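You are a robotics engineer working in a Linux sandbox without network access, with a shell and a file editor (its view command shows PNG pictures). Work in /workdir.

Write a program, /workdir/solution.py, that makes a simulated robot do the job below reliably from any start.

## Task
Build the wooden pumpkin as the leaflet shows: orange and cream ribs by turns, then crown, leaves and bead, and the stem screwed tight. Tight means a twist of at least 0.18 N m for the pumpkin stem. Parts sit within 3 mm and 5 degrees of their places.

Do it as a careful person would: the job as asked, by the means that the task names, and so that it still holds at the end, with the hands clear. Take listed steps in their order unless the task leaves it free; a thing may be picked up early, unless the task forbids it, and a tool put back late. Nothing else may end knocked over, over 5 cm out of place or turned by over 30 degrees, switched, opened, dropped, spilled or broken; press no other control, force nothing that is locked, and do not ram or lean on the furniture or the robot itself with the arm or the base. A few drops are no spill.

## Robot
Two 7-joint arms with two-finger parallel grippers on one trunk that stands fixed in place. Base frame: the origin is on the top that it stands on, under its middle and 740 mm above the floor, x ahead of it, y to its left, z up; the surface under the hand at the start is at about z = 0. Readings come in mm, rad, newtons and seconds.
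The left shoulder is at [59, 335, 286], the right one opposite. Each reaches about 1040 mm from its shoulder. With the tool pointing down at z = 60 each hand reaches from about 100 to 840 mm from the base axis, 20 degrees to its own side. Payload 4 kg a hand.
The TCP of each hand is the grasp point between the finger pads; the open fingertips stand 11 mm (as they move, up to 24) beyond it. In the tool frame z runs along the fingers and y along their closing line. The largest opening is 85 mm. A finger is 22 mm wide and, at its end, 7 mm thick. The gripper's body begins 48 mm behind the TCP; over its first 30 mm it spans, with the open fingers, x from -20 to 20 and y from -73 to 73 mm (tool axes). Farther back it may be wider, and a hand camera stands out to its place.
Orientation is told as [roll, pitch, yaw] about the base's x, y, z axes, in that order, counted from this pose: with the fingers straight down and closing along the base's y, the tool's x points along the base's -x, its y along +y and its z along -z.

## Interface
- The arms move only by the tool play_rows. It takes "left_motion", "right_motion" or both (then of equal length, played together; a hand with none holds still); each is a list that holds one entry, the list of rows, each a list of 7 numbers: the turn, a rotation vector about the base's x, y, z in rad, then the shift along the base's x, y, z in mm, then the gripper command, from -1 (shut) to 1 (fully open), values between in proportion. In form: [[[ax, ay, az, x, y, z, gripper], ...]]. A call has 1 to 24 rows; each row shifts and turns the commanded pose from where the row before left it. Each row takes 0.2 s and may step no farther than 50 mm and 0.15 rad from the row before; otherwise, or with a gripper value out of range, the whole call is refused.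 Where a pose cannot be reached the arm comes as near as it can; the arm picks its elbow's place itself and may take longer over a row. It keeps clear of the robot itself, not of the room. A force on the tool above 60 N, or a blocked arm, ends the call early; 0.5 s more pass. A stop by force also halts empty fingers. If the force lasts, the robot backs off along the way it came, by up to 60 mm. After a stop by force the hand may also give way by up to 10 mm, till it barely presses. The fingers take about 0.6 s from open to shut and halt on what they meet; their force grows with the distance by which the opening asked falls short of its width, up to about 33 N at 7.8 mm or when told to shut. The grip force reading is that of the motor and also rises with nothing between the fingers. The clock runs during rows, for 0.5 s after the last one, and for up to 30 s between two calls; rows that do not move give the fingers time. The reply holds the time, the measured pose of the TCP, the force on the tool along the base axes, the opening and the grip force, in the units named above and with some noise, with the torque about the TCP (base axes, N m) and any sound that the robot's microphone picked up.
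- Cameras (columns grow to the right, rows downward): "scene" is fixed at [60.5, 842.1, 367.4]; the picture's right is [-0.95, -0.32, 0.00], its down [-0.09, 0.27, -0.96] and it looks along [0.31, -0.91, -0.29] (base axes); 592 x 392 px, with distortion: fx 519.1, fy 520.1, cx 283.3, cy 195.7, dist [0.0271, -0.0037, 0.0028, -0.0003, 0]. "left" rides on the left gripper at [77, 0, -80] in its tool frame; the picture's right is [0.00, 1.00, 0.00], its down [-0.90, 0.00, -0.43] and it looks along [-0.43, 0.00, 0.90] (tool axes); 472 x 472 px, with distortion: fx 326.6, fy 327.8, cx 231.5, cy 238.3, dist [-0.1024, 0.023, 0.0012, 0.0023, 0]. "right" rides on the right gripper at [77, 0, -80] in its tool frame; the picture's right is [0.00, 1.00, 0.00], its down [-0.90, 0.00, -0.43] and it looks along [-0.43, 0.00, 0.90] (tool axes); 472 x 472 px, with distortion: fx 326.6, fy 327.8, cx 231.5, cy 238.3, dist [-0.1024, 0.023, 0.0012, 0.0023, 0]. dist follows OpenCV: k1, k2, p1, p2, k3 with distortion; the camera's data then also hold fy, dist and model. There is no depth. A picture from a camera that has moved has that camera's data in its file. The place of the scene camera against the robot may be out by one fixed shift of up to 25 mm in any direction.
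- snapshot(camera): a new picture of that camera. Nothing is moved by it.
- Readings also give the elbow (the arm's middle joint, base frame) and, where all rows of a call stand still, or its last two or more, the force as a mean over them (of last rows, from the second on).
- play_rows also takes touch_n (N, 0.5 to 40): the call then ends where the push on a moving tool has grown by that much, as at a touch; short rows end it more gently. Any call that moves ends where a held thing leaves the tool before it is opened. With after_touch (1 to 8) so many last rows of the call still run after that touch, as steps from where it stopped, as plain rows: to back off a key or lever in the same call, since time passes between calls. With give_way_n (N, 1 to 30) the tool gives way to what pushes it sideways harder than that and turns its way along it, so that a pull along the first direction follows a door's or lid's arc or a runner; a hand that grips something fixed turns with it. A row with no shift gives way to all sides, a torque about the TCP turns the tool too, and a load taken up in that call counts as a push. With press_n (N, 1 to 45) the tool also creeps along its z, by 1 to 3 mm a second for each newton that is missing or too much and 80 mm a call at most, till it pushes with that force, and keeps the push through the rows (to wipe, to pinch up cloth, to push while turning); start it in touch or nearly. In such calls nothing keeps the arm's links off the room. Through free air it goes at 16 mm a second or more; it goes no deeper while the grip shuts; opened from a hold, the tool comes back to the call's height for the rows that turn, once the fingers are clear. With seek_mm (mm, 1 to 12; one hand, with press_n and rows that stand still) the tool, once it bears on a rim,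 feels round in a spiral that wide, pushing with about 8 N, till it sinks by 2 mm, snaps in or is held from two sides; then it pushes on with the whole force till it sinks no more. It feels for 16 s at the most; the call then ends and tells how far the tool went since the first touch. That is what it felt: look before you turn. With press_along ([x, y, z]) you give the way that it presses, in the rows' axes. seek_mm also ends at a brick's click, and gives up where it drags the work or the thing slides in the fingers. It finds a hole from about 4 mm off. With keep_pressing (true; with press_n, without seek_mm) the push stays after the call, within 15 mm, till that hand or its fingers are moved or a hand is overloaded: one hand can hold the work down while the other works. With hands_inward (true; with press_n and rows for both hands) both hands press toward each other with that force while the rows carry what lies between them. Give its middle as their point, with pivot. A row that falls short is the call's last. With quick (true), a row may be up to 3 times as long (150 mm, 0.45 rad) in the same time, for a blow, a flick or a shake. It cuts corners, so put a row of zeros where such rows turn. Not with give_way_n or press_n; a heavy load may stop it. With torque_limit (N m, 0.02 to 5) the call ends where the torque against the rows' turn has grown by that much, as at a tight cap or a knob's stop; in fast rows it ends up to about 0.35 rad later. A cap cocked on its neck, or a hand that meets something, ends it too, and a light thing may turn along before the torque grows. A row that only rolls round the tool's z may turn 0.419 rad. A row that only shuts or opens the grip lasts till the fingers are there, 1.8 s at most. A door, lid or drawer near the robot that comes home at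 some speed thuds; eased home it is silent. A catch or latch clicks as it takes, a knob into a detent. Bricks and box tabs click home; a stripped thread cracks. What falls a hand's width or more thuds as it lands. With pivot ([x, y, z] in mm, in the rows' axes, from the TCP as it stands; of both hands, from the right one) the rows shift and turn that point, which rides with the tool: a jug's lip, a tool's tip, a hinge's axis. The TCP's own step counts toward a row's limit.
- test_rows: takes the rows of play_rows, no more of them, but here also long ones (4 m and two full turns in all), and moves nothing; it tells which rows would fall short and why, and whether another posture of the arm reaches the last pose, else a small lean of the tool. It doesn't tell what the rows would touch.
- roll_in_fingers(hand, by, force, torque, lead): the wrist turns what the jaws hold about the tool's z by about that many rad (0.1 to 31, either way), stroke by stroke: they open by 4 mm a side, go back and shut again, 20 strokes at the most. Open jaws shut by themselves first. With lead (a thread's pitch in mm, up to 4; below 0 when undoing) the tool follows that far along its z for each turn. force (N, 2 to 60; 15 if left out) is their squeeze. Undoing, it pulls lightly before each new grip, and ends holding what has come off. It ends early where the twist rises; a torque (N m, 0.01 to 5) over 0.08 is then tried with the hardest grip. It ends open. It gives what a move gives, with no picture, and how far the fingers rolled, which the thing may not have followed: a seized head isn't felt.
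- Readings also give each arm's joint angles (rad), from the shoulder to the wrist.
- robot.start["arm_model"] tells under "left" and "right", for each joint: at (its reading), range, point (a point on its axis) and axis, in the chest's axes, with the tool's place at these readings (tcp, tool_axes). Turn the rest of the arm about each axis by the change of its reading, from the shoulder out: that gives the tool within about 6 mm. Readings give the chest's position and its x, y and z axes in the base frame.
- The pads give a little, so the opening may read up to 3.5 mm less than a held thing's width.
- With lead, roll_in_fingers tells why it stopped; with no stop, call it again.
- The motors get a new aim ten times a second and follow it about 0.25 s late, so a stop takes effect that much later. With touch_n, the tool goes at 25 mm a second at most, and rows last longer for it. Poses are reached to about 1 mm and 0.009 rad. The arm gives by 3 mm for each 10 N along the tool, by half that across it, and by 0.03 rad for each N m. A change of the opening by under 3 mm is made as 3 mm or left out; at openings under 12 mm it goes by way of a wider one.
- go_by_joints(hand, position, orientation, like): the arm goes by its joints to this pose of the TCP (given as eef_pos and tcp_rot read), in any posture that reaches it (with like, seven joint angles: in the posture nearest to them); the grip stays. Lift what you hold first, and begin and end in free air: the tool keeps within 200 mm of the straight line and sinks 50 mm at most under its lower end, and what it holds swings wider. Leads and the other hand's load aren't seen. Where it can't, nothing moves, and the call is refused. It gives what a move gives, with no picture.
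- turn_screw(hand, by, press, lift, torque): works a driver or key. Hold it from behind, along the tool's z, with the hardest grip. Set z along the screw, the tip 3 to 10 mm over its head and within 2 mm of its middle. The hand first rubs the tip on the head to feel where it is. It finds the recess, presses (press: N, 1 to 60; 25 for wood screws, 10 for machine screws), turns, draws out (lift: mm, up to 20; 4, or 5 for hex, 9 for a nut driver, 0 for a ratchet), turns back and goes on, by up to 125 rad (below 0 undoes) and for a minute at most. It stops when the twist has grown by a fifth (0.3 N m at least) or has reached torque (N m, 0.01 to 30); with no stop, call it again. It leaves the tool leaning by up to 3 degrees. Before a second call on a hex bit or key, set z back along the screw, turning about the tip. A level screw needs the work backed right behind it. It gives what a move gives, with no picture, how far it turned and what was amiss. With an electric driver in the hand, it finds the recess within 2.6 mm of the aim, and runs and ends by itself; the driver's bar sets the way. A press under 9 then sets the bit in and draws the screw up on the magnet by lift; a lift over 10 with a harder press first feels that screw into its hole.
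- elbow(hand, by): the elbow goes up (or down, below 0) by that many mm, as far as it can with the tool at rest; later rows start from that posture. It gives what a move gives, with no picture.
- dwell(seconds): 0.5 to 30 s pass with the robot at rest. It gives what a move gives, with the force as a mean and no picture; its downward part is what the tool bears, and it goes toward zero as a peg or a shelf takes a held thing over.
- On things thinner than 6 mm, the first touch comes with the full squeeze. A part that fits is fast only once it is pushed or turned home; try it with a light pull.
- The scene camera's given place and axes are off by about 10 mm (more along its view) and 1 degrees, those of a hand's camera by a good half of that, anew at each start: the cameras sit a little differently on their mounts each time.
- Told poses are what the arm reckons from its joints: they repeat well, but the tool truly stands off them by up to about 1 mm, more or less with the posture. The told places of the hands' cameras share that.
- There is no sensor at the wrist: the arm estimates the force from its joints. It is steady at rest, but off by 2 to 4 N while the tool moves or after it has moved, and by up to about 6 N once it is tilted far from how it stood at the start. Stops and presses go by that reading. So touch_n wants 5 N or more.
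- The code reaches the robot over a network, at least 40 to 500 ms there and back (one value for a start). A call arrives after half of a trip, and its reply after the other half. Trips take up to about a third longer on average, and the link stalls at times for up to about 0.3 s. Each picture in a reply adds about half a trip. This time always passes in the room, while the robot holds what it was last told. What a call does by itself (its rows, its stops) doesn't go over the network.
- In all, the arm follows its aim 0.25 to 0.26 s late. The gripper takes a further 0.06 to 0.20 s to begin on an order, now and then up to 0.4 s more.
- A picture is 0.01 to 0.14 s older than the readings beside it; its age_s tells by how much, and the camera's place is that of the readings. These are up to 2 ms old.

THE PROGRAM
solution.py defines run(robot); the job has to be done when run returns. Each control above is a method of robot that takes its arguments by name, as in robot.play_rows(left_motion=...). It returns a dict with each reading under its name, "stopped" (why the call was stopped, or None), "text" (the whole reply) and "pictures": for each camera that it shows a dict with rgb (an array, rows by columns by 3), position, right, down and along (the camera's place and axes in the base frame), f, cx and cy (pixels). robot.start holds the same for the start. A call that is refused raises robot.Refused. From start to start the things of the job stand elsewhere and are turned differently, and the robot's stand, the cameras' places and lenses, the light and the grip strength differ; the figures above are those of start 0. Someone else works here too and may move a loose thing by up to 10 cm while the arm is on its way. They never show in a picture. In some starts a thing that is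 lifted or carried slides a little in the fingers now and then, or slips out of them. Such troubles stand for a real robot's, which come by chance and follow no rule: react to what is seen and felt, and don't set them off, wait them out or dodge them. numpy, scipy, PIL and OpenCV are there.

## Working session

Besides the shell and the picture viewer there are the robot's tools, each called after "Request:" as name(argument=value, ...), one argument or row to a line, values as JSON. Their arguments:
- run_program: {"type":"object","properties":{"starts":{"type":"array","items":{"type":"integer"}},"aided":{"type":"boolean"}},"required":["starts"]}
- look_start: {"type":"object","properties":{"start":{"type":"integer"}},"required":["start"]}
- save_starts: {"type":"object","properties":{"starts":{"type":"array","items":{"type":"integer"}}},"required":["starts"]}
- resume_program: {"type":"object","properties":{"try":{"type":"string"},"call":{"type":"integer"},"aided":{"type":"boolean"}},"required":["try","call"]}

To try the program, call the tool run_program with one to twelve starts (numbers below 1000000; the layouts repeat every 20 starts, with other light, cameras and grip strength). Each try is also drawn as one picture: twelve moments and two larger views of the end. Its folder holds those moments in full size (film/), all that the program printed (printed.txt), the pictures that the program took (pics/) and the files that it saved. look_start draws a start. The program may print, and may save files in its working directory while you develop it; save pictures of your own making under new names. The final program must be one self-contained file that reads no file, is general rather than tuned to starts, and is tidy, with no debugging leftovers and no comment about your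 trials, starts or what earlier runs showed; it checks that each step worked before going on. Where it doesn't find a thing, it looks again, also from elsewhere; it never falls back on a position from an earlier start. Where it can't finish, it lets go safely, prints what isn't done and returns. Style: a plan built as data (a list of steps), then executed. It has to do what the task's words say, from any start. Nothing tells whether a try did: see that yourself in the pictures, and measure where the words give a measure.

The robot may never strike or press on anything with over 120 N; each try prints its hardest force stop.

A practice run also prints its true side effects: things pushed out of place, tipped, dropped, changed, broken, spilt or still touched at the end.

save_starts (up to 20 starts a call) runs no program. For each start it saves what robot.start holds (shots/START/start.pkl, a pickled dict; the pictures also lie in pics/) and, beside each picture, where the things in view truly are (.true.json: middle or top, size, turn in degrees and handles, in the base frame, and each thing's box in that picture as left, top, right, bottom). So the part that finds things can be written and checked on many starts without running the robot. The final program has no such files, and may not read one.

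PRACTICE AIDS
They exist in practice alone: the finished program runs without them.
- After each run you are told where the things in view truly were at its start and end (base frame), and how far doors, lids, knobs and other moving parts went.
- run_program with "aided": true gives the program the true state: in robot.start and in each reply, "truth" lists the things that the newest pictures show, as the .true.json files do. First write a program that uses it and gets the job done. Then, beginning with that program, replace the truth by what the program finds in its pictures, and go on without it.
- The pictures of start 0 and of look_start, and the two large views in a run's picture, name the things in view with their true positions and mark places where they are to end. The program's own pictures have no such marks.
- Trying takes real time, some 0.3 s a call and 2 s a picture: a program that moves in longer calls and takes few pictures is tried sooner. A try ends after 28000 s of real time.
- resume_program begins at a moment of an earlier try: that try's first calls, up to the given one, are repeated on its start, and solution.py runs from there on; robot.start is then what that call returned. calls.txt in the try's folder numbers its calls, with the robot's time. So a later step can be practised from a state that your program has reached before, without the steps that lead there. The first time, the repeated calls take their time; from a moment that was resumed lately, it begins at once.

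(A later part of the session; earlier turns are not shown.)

```bash
cd /workdir; cat src/k_fitting.py; cat dev/spy.py; cat dev/r8.py
```

```text
# ------------------------------------------------------------------ taking, passing and fitting parts

def approach(shop, thing, hand, grasp):
    """Brings a hand to a part, by a last look at it. Tells whether it got there."""
    hand.grip(grasp.opening)
    travel(shop, hand, thing.pose @ grasp.pose @ STAND_OFF)
    if thing.support not in shop.hands:
        measure(shop, thing.support or thing, hand.look())
    tool = thing.pose @ grasp.pose
    hand.glide(tool @ shift(z=-32))
    hand.move(tool, step=5, touch_n=9)
    return apart(hand.pose, tool) < 4.5


def close_on(shop, thing, hand, grasp):
    if arrived := approach(shop, thing, hand, grasp):
        hand.grip(0)
    log("   gripped", arrived, hand.width, grasp.width, hand.force)
    if not arrived or abs(hand.width - grasp.width) > 0.2 * grasp.width + 2:
        hand.grip(grasp.opening)
        hand.move(hand.aim @ STAND_OFF)
        thing.misses += 1
        raise Lost(thing)
    thing.misses = 0


def take(shop, thing, move):
    """Takes a part from the bench, its rack or the other hand."""
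    hand, grasp, support = move.hand, move.grasp, thing.support
    close_on(shop, thing, hand, grasp)
    pose, place = thing.pose, inv(hand.pose) @ thing.pose
    closing = turn(*np.cross(place[:3, :3] @ grasp.pose[:3, 1], (0, 1, 0)))
    thing.put(shift(y=-(closing @ place @ grasp.pose)[1, 3]) @ closing @ place, hand)
    hand.load, hand.grasp = thing, grasp
    if support in shop.hands:
        let_go(support)
    else:
        way = way_out(thing, pose, support, hand.aim)
        hand.glide(way[1], step=5)
        hand.glide(way[-1])


def let_go(hand):
    hand.load = None
    hand.grip(min(hand.width + 10, 85))
    hand.glide(hand.aim @ STAND_OFF)


def pass_on(shop, thing, move):
    travel(shop, move.hand, move.goal.pose @ inv(thing.place))
    know_hold(shop, move.hand, move.hand.look())
    take(shop, thing, move.goal.taker)


def set_down(shop, thing, move):
    hand, pose = move.hand, move.goal.pose
    travel(shop, hand, way_out(thing, pose, None, pose @ inv(thing.place))[-1])
    know_hold(shop, hand, hand.look())
    hand.glide(shift(z=8) @ pose @ inv(thing.place), step=10)
    hand.move(shift(z=-10) @ hand.aim, step=2, touch_n=6)
    thing.put(pose)
    let_go(hand)
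    measure(shop, thing, hand.look())


def drag_out(shop, thing):
    """Draws a part that no hand can take into the open, with shut fingertips pressed on it."""
    hand, grasp, way = choose_drag(shop, thing)
    log("NOTE drag", thing.name, hand.side, round(grasp.cost, 2), way, "call", shop.robot.n)
    if approach(shop, thing, hand, grasp):
        hand.press([hand.aim] * 3 + list(pose_line([hand.aim, shift(*way) @ hand.aim], 5.5)[1:]), 7)
        thing.put(shift(*way) @ thing.pose)
    thing.misses = 0
    hand.glide(shift(z=6) @ hand.aim, shift(z=6) @ hand.aim @ STAND_OFF)
    search(shop, thing, [hand.look()])


def shift_base(shop):
    """Lifts the base by its rod and sets it down a little farther from what crowds it."""
    base = shop.base
    ways = np.array([(0, 0, 0), *((*way, 0) for way in circle(42, 24))])
    obstacles = shop.room.placed(family(shop, base)) + shop.room.fixed
    room = np.minimum(shop.room.distance(base.middle + ways, obstacles, 200), 170)
    spots = [Spot(shift(*way) @ base.pose, cost=-gain / 3) for way, gain in zip(ways, room - room[0]) if gain > 15]
    move = choose_move(shop, base, Spot(base.place), spots, [(hand, base.grasps) for hand in shop.hands if not hand.load])
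    if not move or shop.things["crown"].support is base:
        raise NoWay("there is no room round the pumpkin")
    hand = move.hand
    log("NOTE shift base", hand.side, (move.goal.pose - base.pose)[:3, 3], "call", shop.robot.n)
    close_on(shop, base, hand, move.grasp)
    end = move.goal.pose @ move.grasp.pose
    hand.move(shift(z=12) @ hand.aim, shift(z=12) @ end, end, step=4)
    base.put(move.goal.pose)
    let_go(hand)
    measure(shop, base, hand.look())


def make_room(shop, thing):
    """Does something about a part that has no way to its place."""
    here = Spot(thing.place)
    if thing.support is None and not choose_move(shop, thing, here, free_stops(shop, thing, thing.restings),
                                                 holds_of(shop, thing, here)):
        drag_out(shop, thing)
    else:
        shift_base(shop)


def steer(hand, tip, goal):
    """Brings a point of the load over a goal. The joints stick, so it goes by what they read."""
    for _ in range(3):
        error = (goal - carry(hand.load.pose, tip))[:2]
        if norm(error) < 0.35:
            break
        hand.glide(shift(*error * (0.9 if norm(error) > 1 else 0.7)) @ hand.aim)


def height_over(seat, hand):
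    return (inv(seat) @ hand.load.pose)[2, 3]


def sink(hand, seat, height, force=7):
    """Lowers the load toward a height over its seat till it is held up. Tells how high it is then."""
    stopped = hand.move(shift(z=height - height_over(seat, hand)) @ hand.aim, step=2, touch_n=force)
    log("      sink to", round(height, 1), carry(inv(seat) @ hand.load.pose, RIB_TABS).ravel() - RIB_TABS.ravel() if hand.load.shape is RIB else (inv(seat) @ hand.load.pose)[:3, 3], hand.force, bool(stopped))
    return height_over(seat, hand)


def sink_rib(hand, seat):
    """Lowers a rib into its slots; if only the upper tab catches, it circles a little under a light push."""
    height = sink(hand, seat, -5)
    for radius in (1.2, 2.0):
        if 2.2 < height < TAB_LENGTH - 1.2:
            ring = [seat[:3, :3] @ (x, 0.7 * y, 0) for x, y in circle(radius, 8)]
            hand.press([shift(*way) @ hand.aim for way in ring] + [hand.aim] * 2, 9)
            height = height_over(seat, hand)
            log("      sink to wiggle", carry(inv(seat) @ hand.load.pose, RIB_TABS).ravel() - RIB_TABS.ravel(), hand.force, True)
    return abs(height) < 2.5


def sink_on_rod(hand, seat, entry):
    """Lowers a part over the rod; if it bears on the rod's end, it feels round for its hole."""
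    shape = hand.load.shape
    passed = entry - (1.7 if shape is STEM else 3.3)
    if sink(hand, seat, entry - 10) > passed:
        hand.press([hand.aim] * 2, 8, seek_mm=3)
        log("      seek", height_over(seat, hand), hand.force)
    if shape is STEM or height_over(seat, hand) > passed:
        return height_over(seat, hand) < passed
    end = 8 if shape is CROWN else -2.5
    return height_over(seat, hand) < end + 4 or sink(hand, seat, end, 12) < end + 6


def sight_pumpkin(shop, hand):
    view = hand.look()
    measure(shop, shop.base, view)
    return view


def enter(shop, hand, place, offset):
    """One try at lowering the load into its place, aiming beside it by the offset. Tells whether it went in."""
    thing = hand.load
    tip, entry = (RIB_TABS.mean(0), TAB_LENGTH) if thing.shape is RIB else (np.zeros(3), ROD_TOP - place[2, 3])
    if hand.move(shift(z=entry + 12) @ shop.base.pose @ place @ inv(thing.place), step=5, touch_n=8):
        return False
    check_hold(shop, hand, sight_pumpkin(shop, hand))
    seat = shop.base.pose @ place
    if hand.move(seat @ shift(*offset, entry + 3) @ inv(thing.place), step=3, touch_n=7):
        return False
    steer(hand, tip, carry(seat @ shift(*offset), tip))
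    return sink_rib(hand, seat) if thing.shape is RIB else sink_on_rod(hand, seat, entry)


# Each try: the offset to aim at, and whether the other hand first looks at the load.
TRIES = [((0, 0), False), ((0, 0), True), ((0, 1.2), False), ((0, -1.2), False), ((1.2, 0), True), ((-1.2, 0), False),
         ((-1.2, 1.4), False), ((1.2, -1.4), True), ((1.2, 1.4), False), ((-1.2, -1.4), False)]


def fit_part(shop, thing, move):
    """Brings the held part to its place on the pumpkin and leaves it there."""
    hand, place = move.hand, move.goal.place

    def hover():
        seat = shop.base.pose @ place
        return way_out(thing, seat, shop.base, seat @ inv(thing.place))[-1]

    above = shift(z=ROD_TOP + 20 - carry(hover() @ thing.place, thing.shape.points)[:, 2].min()) @ hover()
    high = thing.shape is RIB and room_along(shop, hand, [above], hand.width, shop.around(hand), carried_points(hand)) > 5
    travel(shop, hand, above if high else hover())
    know_hold(shop, hand, sight_pumpkin(shop, hand))
    travel(shop, hand, hover())
    thing.seat = move.goal
    for offset, look_first in TRIES:
        if look_first and thing.shape is RIB:
            look_over_load(shop, hand)
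        if enter(shop, hand, place, offset):
            break
        hand.glide(shift(z=14) @ hand.aim, hover(), step=7)
    else:
        raise Failed(f"the {thing.name} does not go in")
    thing.put(place, shop.base)
    let_go(hand)
    if not sits(shop, thing, sight_pumpkin(shop, hand)):
        raise Lost(thing)


def bring(shop, thing, places):
    """Brings a part to one of its places on the pumpkin, by as many moves as it takes."""
    for moves in itertools.count():
        if thing.support is shop.base:
            return
        if moves == 8:
            raise NoWay(f"the {thing.name} gets no nearer to its place")
        move = next_move(shop, thing, [Spot(place, shop.base) for place in places(shop, thing)])
        if move is None:
            make_room(shop, thing)
            continue
        log(thing.name, move.hand.side, "cost", round(move.cost, 2), "to", "hand" if move.goal.taker else "base" if move.goal.support else move.goal.place[:3, 3], "call", shop.robot.n, "t", shop.robot.last["time"], "cpu", round(time.process_time()))
        if move.hand.load is None:
            thing.seat = thing.support and Spot(thing.place, thing.support)
            take(shop, thing, move)
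        (pass_on if move.goal.taker else fit_part if move.goal.support else set_down)(shop, thing, move)
        checkpoint(shop, thing.name)


def turning_grip(shop, part, angle):
    """The hand and the grasp with which a part on the rod is best turned clockwise by this angle."""
    options = []
    for hand in shop.hands:
        for grasp in filter(lambda grasp: grasp.fits, part.grasps):
            start, end = (part.pose @ turn(z=-way) @ grasp.pose for way in (0, angle))
            cost = effort(hand, np.array([start, end]))[0].sum() + grasp.cost
            if np.isfinite(cost):
                options.append((cost, hand, grasp, [start @ STAND_OFF, start, end, end @ STAND_OFF]))
    for _, hand, grasp, corners in sorted(options, key=lambda option: option[0]):
        if room_along(shop, hand, corners, grasp.opening, shop.around(hand, [part])) > 1:
            return hand, grasp
    raise NoWay(f"no hand has room to turn the {part.name}")


def roll(hand, angle, step, **options):
    """Rolls the hand clockwise about its fingers."""
    parts = np.linspace(0, angle, 2 + int(abs(angle) / step))[1:]
    return hand.play([hand.aim @ turn(z=part) for part in parts], **options)


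def straighten(shop, leaf):
    """Turns a leaf on the rod till it points the way it should."""
    for _ in range(3):
        error = yaw_of(inv(leaf.seat.place) @ leaf.place)
        if abs(error) < radians(2.5):
            return
        hand, grasp = turning_grip(shop, leaf, error)
        log("NOTE straighten", leaf.name, np.degrees(error))
        close_on(shop, leaf, hand, grasp)
        hand.glide(leaf.seat.pose @ grasp.pose)
        leaf.put(leaf.seat.place, shop.base)
        let_go(hand)
        if not sits(shop, leaf, sight_pumpkin(shop, hand)):
            raise Lost(leaf)


def tighten(shop, stem):
    """Screws the stem down, stroke by stroke, until the twist has risen well past what is asked."""
    hand, grasp = turning_grip(shop, stem, STROKE)
    close_on(shop, stem, hand, grasp)
    start, turned = hand.aim, 0.0

    def rolled():
        return turn_between(hand.aim, start)[2]

    def new_grip():
        hand.grip(grasp.opening)
        roll(hand, -FLATS * np.floor(rolled() / FLATS + 0.1), 0.4)
        hand.grip(0)

    for stroke in range(30):
        before = rolled()
        stopped = roll(hand, STROKE - before, 0.14, torque_limit=TWIST)
        turned += rolled() - before
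        log("   stroke", stroke, round(turned, 2), hand.pose[:3, 3], hand.width, hand.force, hand.moment, bool(stopped))
        if stopped and turned > 22:
            break
        new_grip()
    probe_twist(shop, hand, new_grip, rolled, turned)
    let_go(hand)
    stem.seat = Spot(shift(z=-4) @ stem.place, shop.base)
    sits(shop, stem, sight_pumpkin(shop, hand))


# ---- dev only
import pickle, time
np.set_printoptions(precision=2, suppress=True, linewidth=200)
class Spy:
    def __init__(s, robot):
        s._r = robot; s.start = robot.start; s.Refused = robot.Refused; s.shots = []; s.calls = []; s.states = {}; s.where = {}; s.n = 0; s.truth = robot.start.get('truth'); s.last = robot.start
        s.shots += [dict(cam=c, pic=p, truth=s.truth, n=0, read={k: v for k, v in robot.start.items() if k != 'pictures'}) for c, p in robot.start.get('pictures', {}).items()]
    def __getattr__(s, name):
        def call(**k):
            r = getattr(s._r, name)(**k); s.n += 1
            if name == 'snapshot':
                s.truth = r.get('truth') or []; s.watch()
                s.shots.append(dict(cam=k['camera'], pic=r['pictures'][k['camera']], truth=s.truth, n=s.n, read={k: v for k, v in s.last.items() if k not in ('pictures', 'arm_model')}))
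            elif name != 'test_rows':
                s.last = r; s.calls.append((s.n, name, k, {a: b for a, b in r.items() if a not in ('pictures', 'text')}))
                if r.get('stopped') and 'as much as was asked' not in r['stopped']: log(f'   [{s.n}] {name} STOPPED:', r['stopped'][:300])
                if 'sound' in r['text'] or 'heard' in r['text']: log(f'   [{s.n}] SOUND', [l for l in r['text'].split('\n') if 'sound' in l or 'heard' in l])
            return r
        return call
    def watch(s):
        for t in s.truth:
            if 'rib' not in t['name']:
                old = s.where.get(t['name']); c = np.array([*t['centre'], t['yaw']]); s.where[t['name']] = (s.n, c)
                if old and max(old[1][2], c[2]) < (100 if 'base' in t['name'] else 30) and (norm(old[1][:2] - c[:2]) > 4 or 'base' in t['name'] and abs(old[1][3] - c[3]) > 2): log('   MOVED', t['name'], old, s.n, c)
    def save(s):
        pickle.dump(s.calls, open('calls.pkl', 'wb'))
        pickle.dump(s.shots, open('shots.pkl', 'wb'))

def dev_state(shop):
    L = lambda a: None if a is None else np.asarray(a).tolist()
    return dict(things={n: (L(t.place), None if t.support is None else getattr(t.support, 'name', None) or t.support.side) for n, t in shop.things.items()},
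                seats={n: t.seat and (L(t.seat.place), t.seat.support.name) for n, t in shop.things.items()}, bench=L(shop.room.bench), tints=[L(h.tint) for h in shop.hands],
                hands={h.side: (L(h.aim), h.opening, L(h.mounting), h.calibrated, L(h.rest), L(h.camera), h.load and h.load.name, h.grasp and [L(h.grasp.pose), *h.grasp[1:]]) for h in shop.hands},
                wall=L(shop.room.wall), working=shop.working.side, start={k: shop.robot.start[k] for k in ('arm_model', 'chest position')},
                extra={k: L(v) for k, v in vars(shop).items() if k in ('top',)})
def checkpoint(shop, name=''):
    shop.robot.states[shop.robot.n] = dev_state(shop); pickle.dump(shop.robot.states, open('states.pkl', 'wb'))
    log('checkpoint', shop.robot.n, name, 't', shop.robot.last.get('time'))
def log(*a):
    with open('log.txt', 'a') as f: print(*a, file=f)
def resumed_shop(robot, n, st):
    robot.n = n; r = robot.start = dict(robot.start); r.update(st['start']); r.update(robot._r.dwell(seconds=0.5)); robot.n += 1; r.update(st['start'])
    r['pictures'] = {s: dict(rgb=np.zeros((4, 4, 3)), right=[1, 0, 0], down=[0, 1, 0], along=[0, 0, 1], position=[0, 0, 0], f=1, cx=0, cy=0) for s in ('left', 'right')}
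    shop = Shop(robot); A = lambda a: None if a is None else np.array(a)
    by = {**shop.things, **{h.side: h for h in shop.hands}, None: None}
    for n, (p, s) in st['things'].items(): shop.things[n].put(A(p), by[s])
    for h in shop.hands:
        a, h.opening, m, h.calibrated, r, c, l, g = st['hands'][h.side]; h.grasp = g and Grasp(A(g[0]), *g[1:]); h.aim, h.mounting, h.rest, h.camera, h.load = A(a), A(m), A(r), A(c), by[l]
    for n, v in st['seats'].items(): shop.things[n].seat = v and Spot(A(v[0]), by[v[1]])
    for h, t in zip(shop.hands, st['tints']): h.tint = A(t)
    shop.room.bench = A(st['bench']); shop.room.wall = A(st['wall']); shop.working = by[st['working']]
    for k, v in st.get('extra', {}).items(): setattr(shop, k, A(v))
    return shop

TRUE_NAMES = {'crown': 'crown disc', 'bead': 'wooden bead', 'stem': 'pumpkin stem', 'base': 'pumpkin base'}
def true_offset(shop, hand, pose, thing=None):
    thing = thing or hand.load
    if thing.shape is RACK: pose, thing = pose @ RACK_SEATS[2], shop.room.on(thing)[0] if shop.room.on(thing) else thing
    middle = carry(pose, thing.shape.middle)
    tr = min([t for t in shop.robot.truth or [] if t['name'] == TRUE_NAMES.get(thing.name, thing.name.rstrip(' 12345'))], key=lambda t: norm(t['centre'] - middle), default=None)
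    if tr is None: return 'TRUE ?'
    R = np.eye(3) if hand is None else hand.pose[:3, :3].T
    return f"TRUE {R @ (tr['centre'] - middle)} tilt {tr['tilt']} (mine {np.degrees(np.arccos(min(1, pose[2, 2]))):.1f}) yaw {tr['yaw']} (mine {np.degrees(yaw_of(pose)):.1f})"

def probe_twist(shop, hand, new_grip, rolled, turned):
    def see():
        shop.robot.snapshot(camera=hand.side); T = {t['name']: t for t in shop.robot.truth}
        return [T.get(n, {}).get('yaw') for n in ('pumpkin base', 'pumpkin stem', 'small leaf')] + [T.get('pumpkin stem', {}).get('centre')]
    first = see()
    for k in range(40):
        if rolled() > STROKE - 0.1: new_grip()
        roll(hand, 0.1, 0.051); turned += 0.1; m = hand.moment; hand.wait(0.5); now = see()
        log('      probe', round(turned, 2), m[2], hand.moment[2], hand.force, hand.width, now)
        if now[0] is not None and first[0] is not None and abs((now[0] - first[0] + 180) % 360 - 180) > 14: break
__name__='x'; exec(open('/workdir/dev/data.py').read())
CASES=[('023_start169',308,'cream rib 2'),('023_start161',228,'orange rib 5'),('023_start178',208,'orange rib 3'),('023_start178',227,'orange rib 3'),('023_start178',260,'orange rib 3'),('022_start155',324,None),('022_start163',191,None),('023_start171',264,None),('023_start165',493,None),('023_start172',594,None),('022_start152',301,None),('022_start152',318,None),('022_start152',347,None),('022_start152',663,None)]
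def case(run,n,name):
    shop,S=state_of(run,n); L=open(f'/workdir/runs/{run}/log.txt').read()
    import re
    name=name or re.search(r"Lost\('the ([\w ]+) is not where it was'\) call %d"%n,L)[1]; t=shop.things[name]
    m=re.search(r'cost .* call (\d+)',L[L.index("call %d\n"%n):]); end=int(m[1])+4 if m else 10000
    ks=[k for k in S if n<k<=end]; tn=TRUE_NAMES.get(name,name.rstrip(' 12345'))
    others=[o.middle for o in shop.things.values() if o is not t and o.pose is not None and o.shape is t.shape]
    T=[x for k in ks for x in S[k]['truth'] if x['name']==tn and all(norm(x['centre']-o)>8 for o in others)][-1]
    return shop,t,S,ks,T
def others_of(shop,t,view):
    o=[(partial(likeness,colours=COLOURS if x.name=='leaflet' else (['beech'] if x.shape is RACK else x.colours)),x.shape,x.pose) for x in shop.things.values() if x is not t and x.pose is not None]
    return o+[(lambda v:1.0,*f) for f in [*shop.room.fixed,view.fingers]]
if sys.argv[0].endswith('r8.py'):
  ims=[]
  for c in CASES:
    try: shop,t,S,ks,T=case(*c)
    except Exception as e: print(c,'skip',repr(e)); continue
    V=[view_of(shop,S[k]) for k in ks]; C=np.array(T['centre'])
    V=[v for v in V if v.shows(v.pixels(C[None]),30)[0] and norm(v.pose[:3,3]-C)<520][:3]
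    print(c,t.name,'slip at',t.middle,'true',C,T['tilt'],T['yaw'],len(ks),len(V))
    if not V: continue
    t0=time.time(); votes=[stray_votes(v,t.colours,others_of(shop,t,v)) for v in V]; t1=time.time()
    P=SPACE+(C[0]+50,C[1]-30,0); F=filled(V,votes,P); t2=time.time(); R=loose_poses(F,P[0,0,0],t.shape); t3=time.time()
    print('   t',round(t1-t0,1),round(t2-t1,1),round(t3-t2,1),'max',F.max().round(2))
    D=[]
    for s,p in R:
        if all(t.shape.distance(q,carry(p,t.shape.points)).max()>5 for q in D) and len(D)<4:
            D.append(p); f=fit_pose(V,t.shape,p,(4,4,4,.1,.1,.1),in_the_way(shop,t),stages=(4,3,2,1,0))
            print('    ',round(s,2),carry(p,t.shape.middle)-C,'->',round(f.share,2),f.count,carry(f.pose,t.shape.middle)-C,np.degrees(np.arccos(f.pose[2,2])).round())
    for v,im in list(zip(V,votes))[:2]:
        ims.append(cv2.resize(crop(v,C,100,1,[(t.shape,D[0])]),(230,230))); v.rgb=np.uint8(np.repeat(im[...,None]*127+128,3,2)); ims.append(cv2.resize(crop(v,C,100,1),(230,230)))
  cv2.imwrite('/tmp/a.png',tile(ims,8))
```

```bash
cd /workdir; cat dev/data.py dev/ed.py dev/build.sh
```

```text
exec(open('/workdir/dev/off.py').read())
RUNS=[f'019_start{s}' for s in (101,104,105,106,109,110,111,112,114,116,118,119)]+['014_start0','014_start2','014_start3','014_start8','015_start7','018_start13','009_start15','011_start17']+[f'020_start{s}' for s in (121,124,126,128,129,130,131,133,137,139)]
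TRUTHS=pickle.load(open('/workdir/dev/truths.pkl','rb'))
class FakeRobot:
    Refused=KeyError; n=0; last={'time':0}; truth=[]
    def __init__(s,d): s.start=d
def survey_of(run):
    S=load(run); d=dict(S[0]['read']); d['pictures']={s['cam']:s['pic'] for s in S[:3]}
    shop=Shop(FakeRobot(d))
    P=truth_poses(TRUTHS[int(run.split('start')[1])%20])
    return shop,[view_of(shop,s) for s in S[3:13]],P
def view_of(shop,s):
    h=shop.hands[s['cam']=='right']; h.load,l=None,h.load; h.note({**s['read'],'stopped':None}); h.load=l; shop.robot.truth=s['truth']; return View(s['pic'],h)
_spy=open('/workdir/dev/spy.py').read(); exec(_spy[_spy.index('TRUE_NAMES ='):]); log=print; checkpoint=lambda *a:None
def state_of(run,n=None):
    """shop as at the last checkpoint <= n, and shots by call number"""
    S=load(run); ST=pickle.load(open(f'/workdir/runs/{run}/states.pkl','rb')); k=max(k for k in ST if n is None or k<=n); st=ST[k]
    d=dict(S[0]['read']); d['pictures']={s['cam']:s['pic'] for s in S[:3]}; shop=Shop(FakeRobot(d)); A=lambda a: None if a is None else np.array(a)
    C=[c for c in pickle.load(open(f'/workdir/runs/{run}/calls.pkl','rb')) if c[0]<=k]
    by={**shop.things, **{h.side: h for h in shop.hands}, None: None}
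    for h in shop.hands: h.note({**C[-1][3]})
    for nm,(p,s) in st['things'].items(): shop.things[nm].put(A(p),by[s])
    for h,t in zip(shop.hands,st['tints']):
        a,h.opening,m,h.calibrated,r,c,l,g=st['hands'][h.side]; h.grasp=g and Grasp(A(g[0]),*g[1:]); h.aim,h.mounting,h.rest,h.camera,h.load,h.tint=A(a),A(m),A(r),A(c),by[l],A(t)
    for nm,v in st['seats'].items(): shop.things[nm].seat=v and Spot(A(v[0]),by[v[1]])
    shop.room.bench=A(st['bench']); shop.room.wall=A(st['wall']); shop.working=by[st['working']]
    return shop,{s['n']:s for s in S}
def sub(f,a,b,n=1):
    s=open('/workdir/src/'+f).read(); assert s.count(a)>=1,(f,a); open('/workdir/src/'+f,'w').write(s.replace(a,b) if n==0 else s.replace(a,b,n))
def between(f,a,b,new):
    s=open('/workdir/src/'+f).read(); i=s.index(a); j=len(s) if b is None else s.index(b,i+1); open('/workdir/src/'+f,'w').write(s[:i]+new+s[j:])
cd /workdir; cat src/*.py "$@" > solution.py
```

```bash
cd /workdir; grep -H "MOVED" runs/02[0-3]*/log.txt | cut -c1-170 | head -50; grep -l roll_in_fingers runs/*/calls.txt
```

```text
runs/020_start124/log.txt:   MOVED pumpkin base (41, array([ 183.,   16.,   92., -127.])) 44 [ 268.  -21.   92. -123.]
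runs/022_start152/log.txt:   MOVED large leaf (657, array([254., 385.,   4., 122.])) 667 [ 446. -131.    4.  109.]
runs/022_start167/log.txt:   MOVED pumpkin base (838, array([ 258., -361.,   92.,  146.])) 892 [ 257. -358.   92.  137.]
runs/022_start167/log.txt:   MOVED pumpkin base (936, array([ 257., -358.,   92.,  137.])) 942 [ 256. -356.   92.  134.]
runs/022_start168/log.txt:   MOVED pumpkin base (41, array([251., 271.,  92., -45.])) 45 [201. 318.  92. -46.]
runs/023_start164/log.txt:   MOVED pumpkin base (369, array([ 183.,   16.,   92., -127.])) 377 [ 188.   35.   92. -146.]
runs/023_start164/log.txt:   MOVED pumpkin base (648, array([ 188.,   33.,   92., -150.])) 651 [ 188.   34.   92. -153.]
runs/023_start164/log.txt:   MOVED pumpkin base (654, array([ 188.,   34.,   92., -155.])) 657 [ 189.   34.   92. -160.]
runs/023_start164/log.txt:   MOVED pumpkin base (663, array([ 189.,   34.,   92., -160.])) 666 [ 190.   33.   92. -163.]
runs/023_start164/log.txt:   MOVED pumpkin base (691, array([ 190.,   33.,   92., -163.])) 815 [193.  36.  92. 118.]
runs/023_start164/log.txt:   MOVED pumpkin base (818, array([193.,  36.,  92., 118.])) 821 [193.  36.  92. 114.]
runs/023_start164/log.txt:   MOVED pumpkin base (964, array([193.,  36.,  92., 112.])) 1088 [195.  41.  92. -23.]
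runs/023_start164/log.txt:   MOVED pumpkin base (1091, array([195.,  41.,  92., -23.])) 1094 [196.  41.  92. -27.]
runs/023_start164/log.txt:   MOVED pumpkin base (1094, array([196.,  41.,  92., -27.])) 1097 [197.  40.  92. -31.]
runs/023_start164/log.txt:   MOVED pumpkin base (1097, array([197.,  40.,  92., -31.])) 1100 [197.  40.  92. -36.]
runs/023_start164/log.txt:   MOVED pumpkin base (1100, array([197.,  40.,  92., -36.])) 1103 [198.  38.  92. -41.]
runs/023_start164/log.txt:   MOVED pumpkin base (1145, array([198.,  38.,  92., -41.])) 1269 [ 198.   41.   92. -141.]
runs/023_start164/log.txt:   MOVED pumpkin base (1272, array([ 198.,   41.,   92., -141.])) 1275 [ 198.   41.   92. -145.]
runs/023_start164/log.txt:   MOVED pumpkin base (1275, array([ 198.,   41.,   92., -145.])) 1278 [ 198.   42.   92. -150.]
runs/023_start164/log.txt:   MOVED pumpkin base (1278, array([ 198.,   42.,   92., -150.])) 1281 [ 199.   41.   92. -154.]
runs/023_start164/log.txt:   MOVED pumpkin base (1293, array([ 199.,   42.,   92., -155.])) 1296 [ 199.   43.   92. -158.]
runs/023_start164/log.txt:   MOVED pumpkin base (1381, array([ 199.,   43.,   92., -158.])) 1505 [199.  42.  92. 164.]
runs/023_start164/log.txt:   MOVED pumpkin base (1508, array([199.,  42.,  92., 164.])) 1511 [199.  43.  92. 161.]
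runs/023_start164/log.txt:   MOVED pumpkin base (1511, array([199.,  43.,  92., 161.])) 1514 [199.  43.  92. 156.]
runs/023_start164/log.txt:   MOVED pumpkin base (1514, array([199.,  43.,  92., 156.])) 1517 [200.  43.  92. 152.]
runs/023_start164/log.txt:   MOVED pumpkin base (1517, array([200.,  43.,  92., 152.])) 1520 [199.  44.  92. 147.]
runs/023_start165/log.txt:   MOVED small leaf (473, array([102.,  38.,   4.,  98.])) 480 [101. 135.   4.  98.]
runs/023_start165/log.txt:   MOVED small leaf (487, array([101., 135.,   4.,  98.])) 497 [202. 157.   4.  87.]
runs/023_start165/log.txt:   MOVED pumpkin base (702, array([318., 281.,  92., -12.])) 705 [317. 280.  92. -15.]
runs/023_start165/log.txt:   MOVED pumpkin base (705, array([317., 280.,  92., -15.])) 708 [317. 280.  92. -18.]
runs/023_start165/log.txt:   MOVED pumpkin base (708, array([317., 280.,  92., -18.])) 711 [318. 280.  92. -21.]
runs/023_start165/log.txt:   MOVED pumpkin base (711, array([318., 280.,  92., -21.])) 717 [317. 281.  92. -24.]
runs/023_start169/log.txt:   MOVED pumpkin base (185, array([217., 350.,  92., -42.])) 193 [257. 362.  92. -42.]
runs/023_start170/log.txt:   MOVED small leaf (446, array([ 78.,  62.,   4., -15.])) 453 [ 16. 125.   4. -13.]
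runs/023_start170/log.txt:   MOVED pumpkin base (718, array([376., 268.,  92.,  90.])) 724 [376. 272.  92.  84.]
runs/023_start171/log.txt:   MOVED pumpkin base (41, array([176.,  59.,  92., 177.])) 44 [230.   6.  92. 173.]
runs/023_start172/log.txt:   MOVED large leaf (456, array([255., 385.,   4., 122.])) 465 [253. 333.   4. 126.]
runs/023_start172/log.txt:   MOVED pumpkin stem (588, array([300., 302.,  23., 120.])) 598 [333. 261.  23. 116.]
runs/023_start172/log.txt:   MOVED pumpkin base (722, array([ 315., -207.,   92.,  -61.])) 725 [ 315. -207.   92.  -64.]
runs/023_start172/log.txt:   MOVED pumpkin base (725, array([ 315., -207.,   92.,  -64.])) 728 [ 315. -206.   92.  -68.]
runs/023_start172/log.txt:   MOVED pumpkin base (734, array([ 316., -206.,   92.,  -70.])) 740 [ 317. -208.   92.  -73.]
runs/023_start172/log.txt:   MOVED pumpkin base (759, array([ 317., -208.,   92.,  -73.])) 883 [ 313. -208.   92.  124.]
runs/023_start172/log.txt:   MOVED pumpkin base (889, array([ 313., -207.,   92.,  120.])) 892 [ 313. -207.   92.  116.]
runs/023_start172/log.txt:   MOVED pumpkin base (892, array([ 313., -207.,   92.,  116.])) 895 [ 313. -207.   92.  111.]
runs/023_start172/log.txt:   MOVED pumpkin base (895, array([ 313., -207.,   92.,  111.])) 898 [ 314. -206.   92.  104.]
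runs/023_start174/log.txt:   MOVED small leaf (427, array([ 198., -289.,    4.,   25.])) 434 [ 280. -336.    4.   24.]
runs/023_start174/log.txt:   MOVED pumpkin base (713, array([ 235.,   43.,   92., -179.])) 716 [237.  43.  92. 180.]
runs/023_start174/log.txt:   MOVED pumpkin base (738, array([237.,  43.,  92., 180.])) 862 [236.  42.  92. 169.]
runs/023_start174/log.txt:   MOVED pumpkin base (889, array([236.,  46.,  93., 166.])) 892 [236.  49.  93. 162.]
runs/023_start174/log.txt:   MOVED pumpkin base (892, array([236.,  49.,  93., 162.])) 895 [238.  51.  93. 158.]
runs/018_start13/calls.txt
runs/018_start2/calls.txt
runs/021_start142/calls.txt
runs/021_start153/calls.txt
```

```bash
cd /workdir; for r in 018_start13 018_start2 021_start142 021_start153; do echo == $r; grep -n "roll_in" runs/$r/calls.txt | cut -c1-250; tail -12 runs/$r/log.txt 2>/dev/null| cut -c1-400; done; ls runs/021_start142
```

```text
== 018_start13
124:124 297.0 s roll_in_fingers
127:127 330.8 s roll_in_fingers
130:130 392.1 s roll_in_fingers
133:133 414.6 s roll_in_fingers
right_wrist_force: [-0.4, 1.7, -1.0]
right_mean force: [-0.42, 1.67, -0.93]
right_moment: [-0.04, 0.01, 0.07]
right_width: 39.1
right_gripper_force: 0.0
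right_joint angles: [-1.203, -0.099, -0.131, 1.559, -0.012, 1.681, 1.597]
right_elbow: [40.0, -292.1, 703.9]
chest position: [-0.2, 0.0, 285.8]
chest axes: [[1.0, 0.0, 0.0], [0.0, 1.0, 0.0], [0.0, 0.0, 1.0]] [{'name': 'pumpkin stem', 'centre': [332.0, 344.0, 198.0], 'size': [32.0, 28.0, 45.0], 'yaw': -102.0, 'tilt': 0, 'foot_top_z': [176.0, 221.0]}]
   measure base 0.81 508 [-0.02 -0.17 -0.17] [ -0.39   1.92 -56.61]
   seated 0.57 52 [ 1.4   0.45 -2.36] [ -8.66 -23.81  12.36] TRUE [-0.97 -0.37 -0.81] tilt 0 (mine 0.1) yaw -102.0 (mine 167.4)
checkpoint 139 stem t 420.6
== 018_start2
126:126 316.2 s roll_in_fingers
129:129 351.5 s roll_in_fingers
132:132 422.5 s roll_in_fingers
135:135 438.2 s roll_in_fingers
right_wrist_force: [0.9, -0.2, -0.9]
right_mean force: [1.0, -0.15, -0.91]
right_moment: [-0.03, 0.08, 0.0]
right_width: 38.9
right_gripper_force: 0.1
right_joint angles: [1.044, 0.586, 0.141, 1.307, -0.112, 1.246, -1.358]
right_elbow: [181.8, -131.1, 636.0]
chest position: [0.0, 0.1, 285.9]
chest axes: [[1.0, 0.0, 0.0], [0.0, 1.0, 0.0], [0.0, 0.0, 1.0]] [{'name': 'pumpkin stem', 'centre': [360.0, 114.0, 198.0], 'size': [32.0, 28.0, 45.0], 'yaw': 33.0, 'tilt': 0, 'foot_top_z': [176.0, 221.0]}]
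   measure base 0.86 545 [ 1.91 -0.71 -1.07] [  0.42  -1.96 -88.52]
   seated 0.93 85 [-0.62 -0.38 -1.31] [ 7.4  -6.86 11.2 ] TRUE [1.02 1.   0.07] tilt 0 (mine 0.2) yaw 33.0 (mine -58.6)
checkpoint 141 stem t 445.2
== 021_start142
582:582 1192.0 s roll_in_fingers
583:583 1261.5 s roll_in_fingers
   hold stem 0.89 79 [ 0.05 -0.11 -0.14] [ 1.3  -1.36 -1.02] width 27.2 TRUE [-0.89  0.73  0.39] tilt 1 (mine 0.1) yaw -107.0 (mine 162.5)
      sink to -6.0 [ 0.57 -0.8   0.99] [ 1.4 -0.7 -0.7] True
   measure base 0.84 964 [-0.09  0.01 -0.33] [-1.7  -0.58  0.13]
   sits stem 0.9 83 [ 0.09 -0.23  0.65] [-5.87  0.36  3.35] TRUE [-0.43  0.58  0.85] tilt 0 (mine 0.1) yaw -107.0 (mine 162.6)
checkpoint 572 stem t 1100.9
   measure base 0.86 978 [0.03 0.06 0.15] [ 0.17 -0.13 -0.43]
   gripped 26.9 27 [-0.9 -1.7 -0.3]
   roll None [357.8 113.3 226.5] [ 0.09 -0.09  0.12] ['fingers rolled: 13.614', 'strokes: 5'] 1192.0
   [583] roll_in_fingers STOPPED: the grip shut on nothing
   roll the grip shut on nothing [342.5 121.  222. ] [0.25 0.22 0.01] ['strokes: 7', 'stopped: the grip shut on nothing'] 1261.5
   measure base 0.75 908 [-0.6  -0.77  0.61] [ 1.85 -6.47 20.52]
   sits stem 0.98 89 [-0.55  0.12 -1.75] [  -3.32   10.92 -147.62] TRUE [0.37 0.78 0.09] tilt 0 (mine 0.4) yaw -177.0 (mine 163.7)
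== 021_start153
561:561 1014.9 s roll_in_fingers
562:562 1083.8 s roll_in_fingers
   hold stem 0.87 75 [-0.09 -0.16  0.26] [ 3.05 -2.24 -0.09] width 27.2 TRUE [ 0.04  0.34 -0.03] tilt 1 (mine 0.2) yaw -57.0 (mine -147.3)
      sink to -6.0 [-0.22 -0.98  0.25] [-0.5 -0.9  0.9] True
   measure base 0.84 923 [-0.1  -0.22  0.04] [-1.22 -1.24  0.75]
   sits stem 0.86 79 [-0.57 -0.77 -1.77] [ 10.22   5.08 -11.31] TRUE [0.35 0.12 0.14] tilt 0 (mine 0.1) yaw -57.0 (mine -147.3)
checkpoint 554 stem t 948.3
   measure base 0.83 917 [ 0.01 -0.04  0.01] [-0.07 -0.14 -0.05]
   gripped 26.9 27 [-1.5  0.2  0.9]
   roll None [332.6 343.8 225.7] [ 0.02  0.13 -0.16] ['fingers rolled: 13.614', 'strokes: 5'] 1014.9
   [562] roll_in_fingers STOPPED: the twist at the wrist rose to the torque asked for
   roll the twist at the wrist rose to the torque asked for [332.6 343.3 223.6] [-0.17  0.21 -0.14] ['strokes: 6', 'stopped: the twist at the wrist rose to the torque asked for'] 1083.8
   measure base 0.81 920 [-0.06  0.42 -0.74] [-1.38  1.09 -2.09]
   sits stem 0.95 86 [-0.19 -0.06 -1.27] [  4.98   7.46 124.46] TRUE [ 0.32 -0.5  -0.13] tilt 0 (mine 0.2) yaw -107.0 (mine -147.4)
calls.pkl
calls.txt
film
film.png
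log.txt
pics
printed.txt
shots.pkl
solution.py
states.pkl
```

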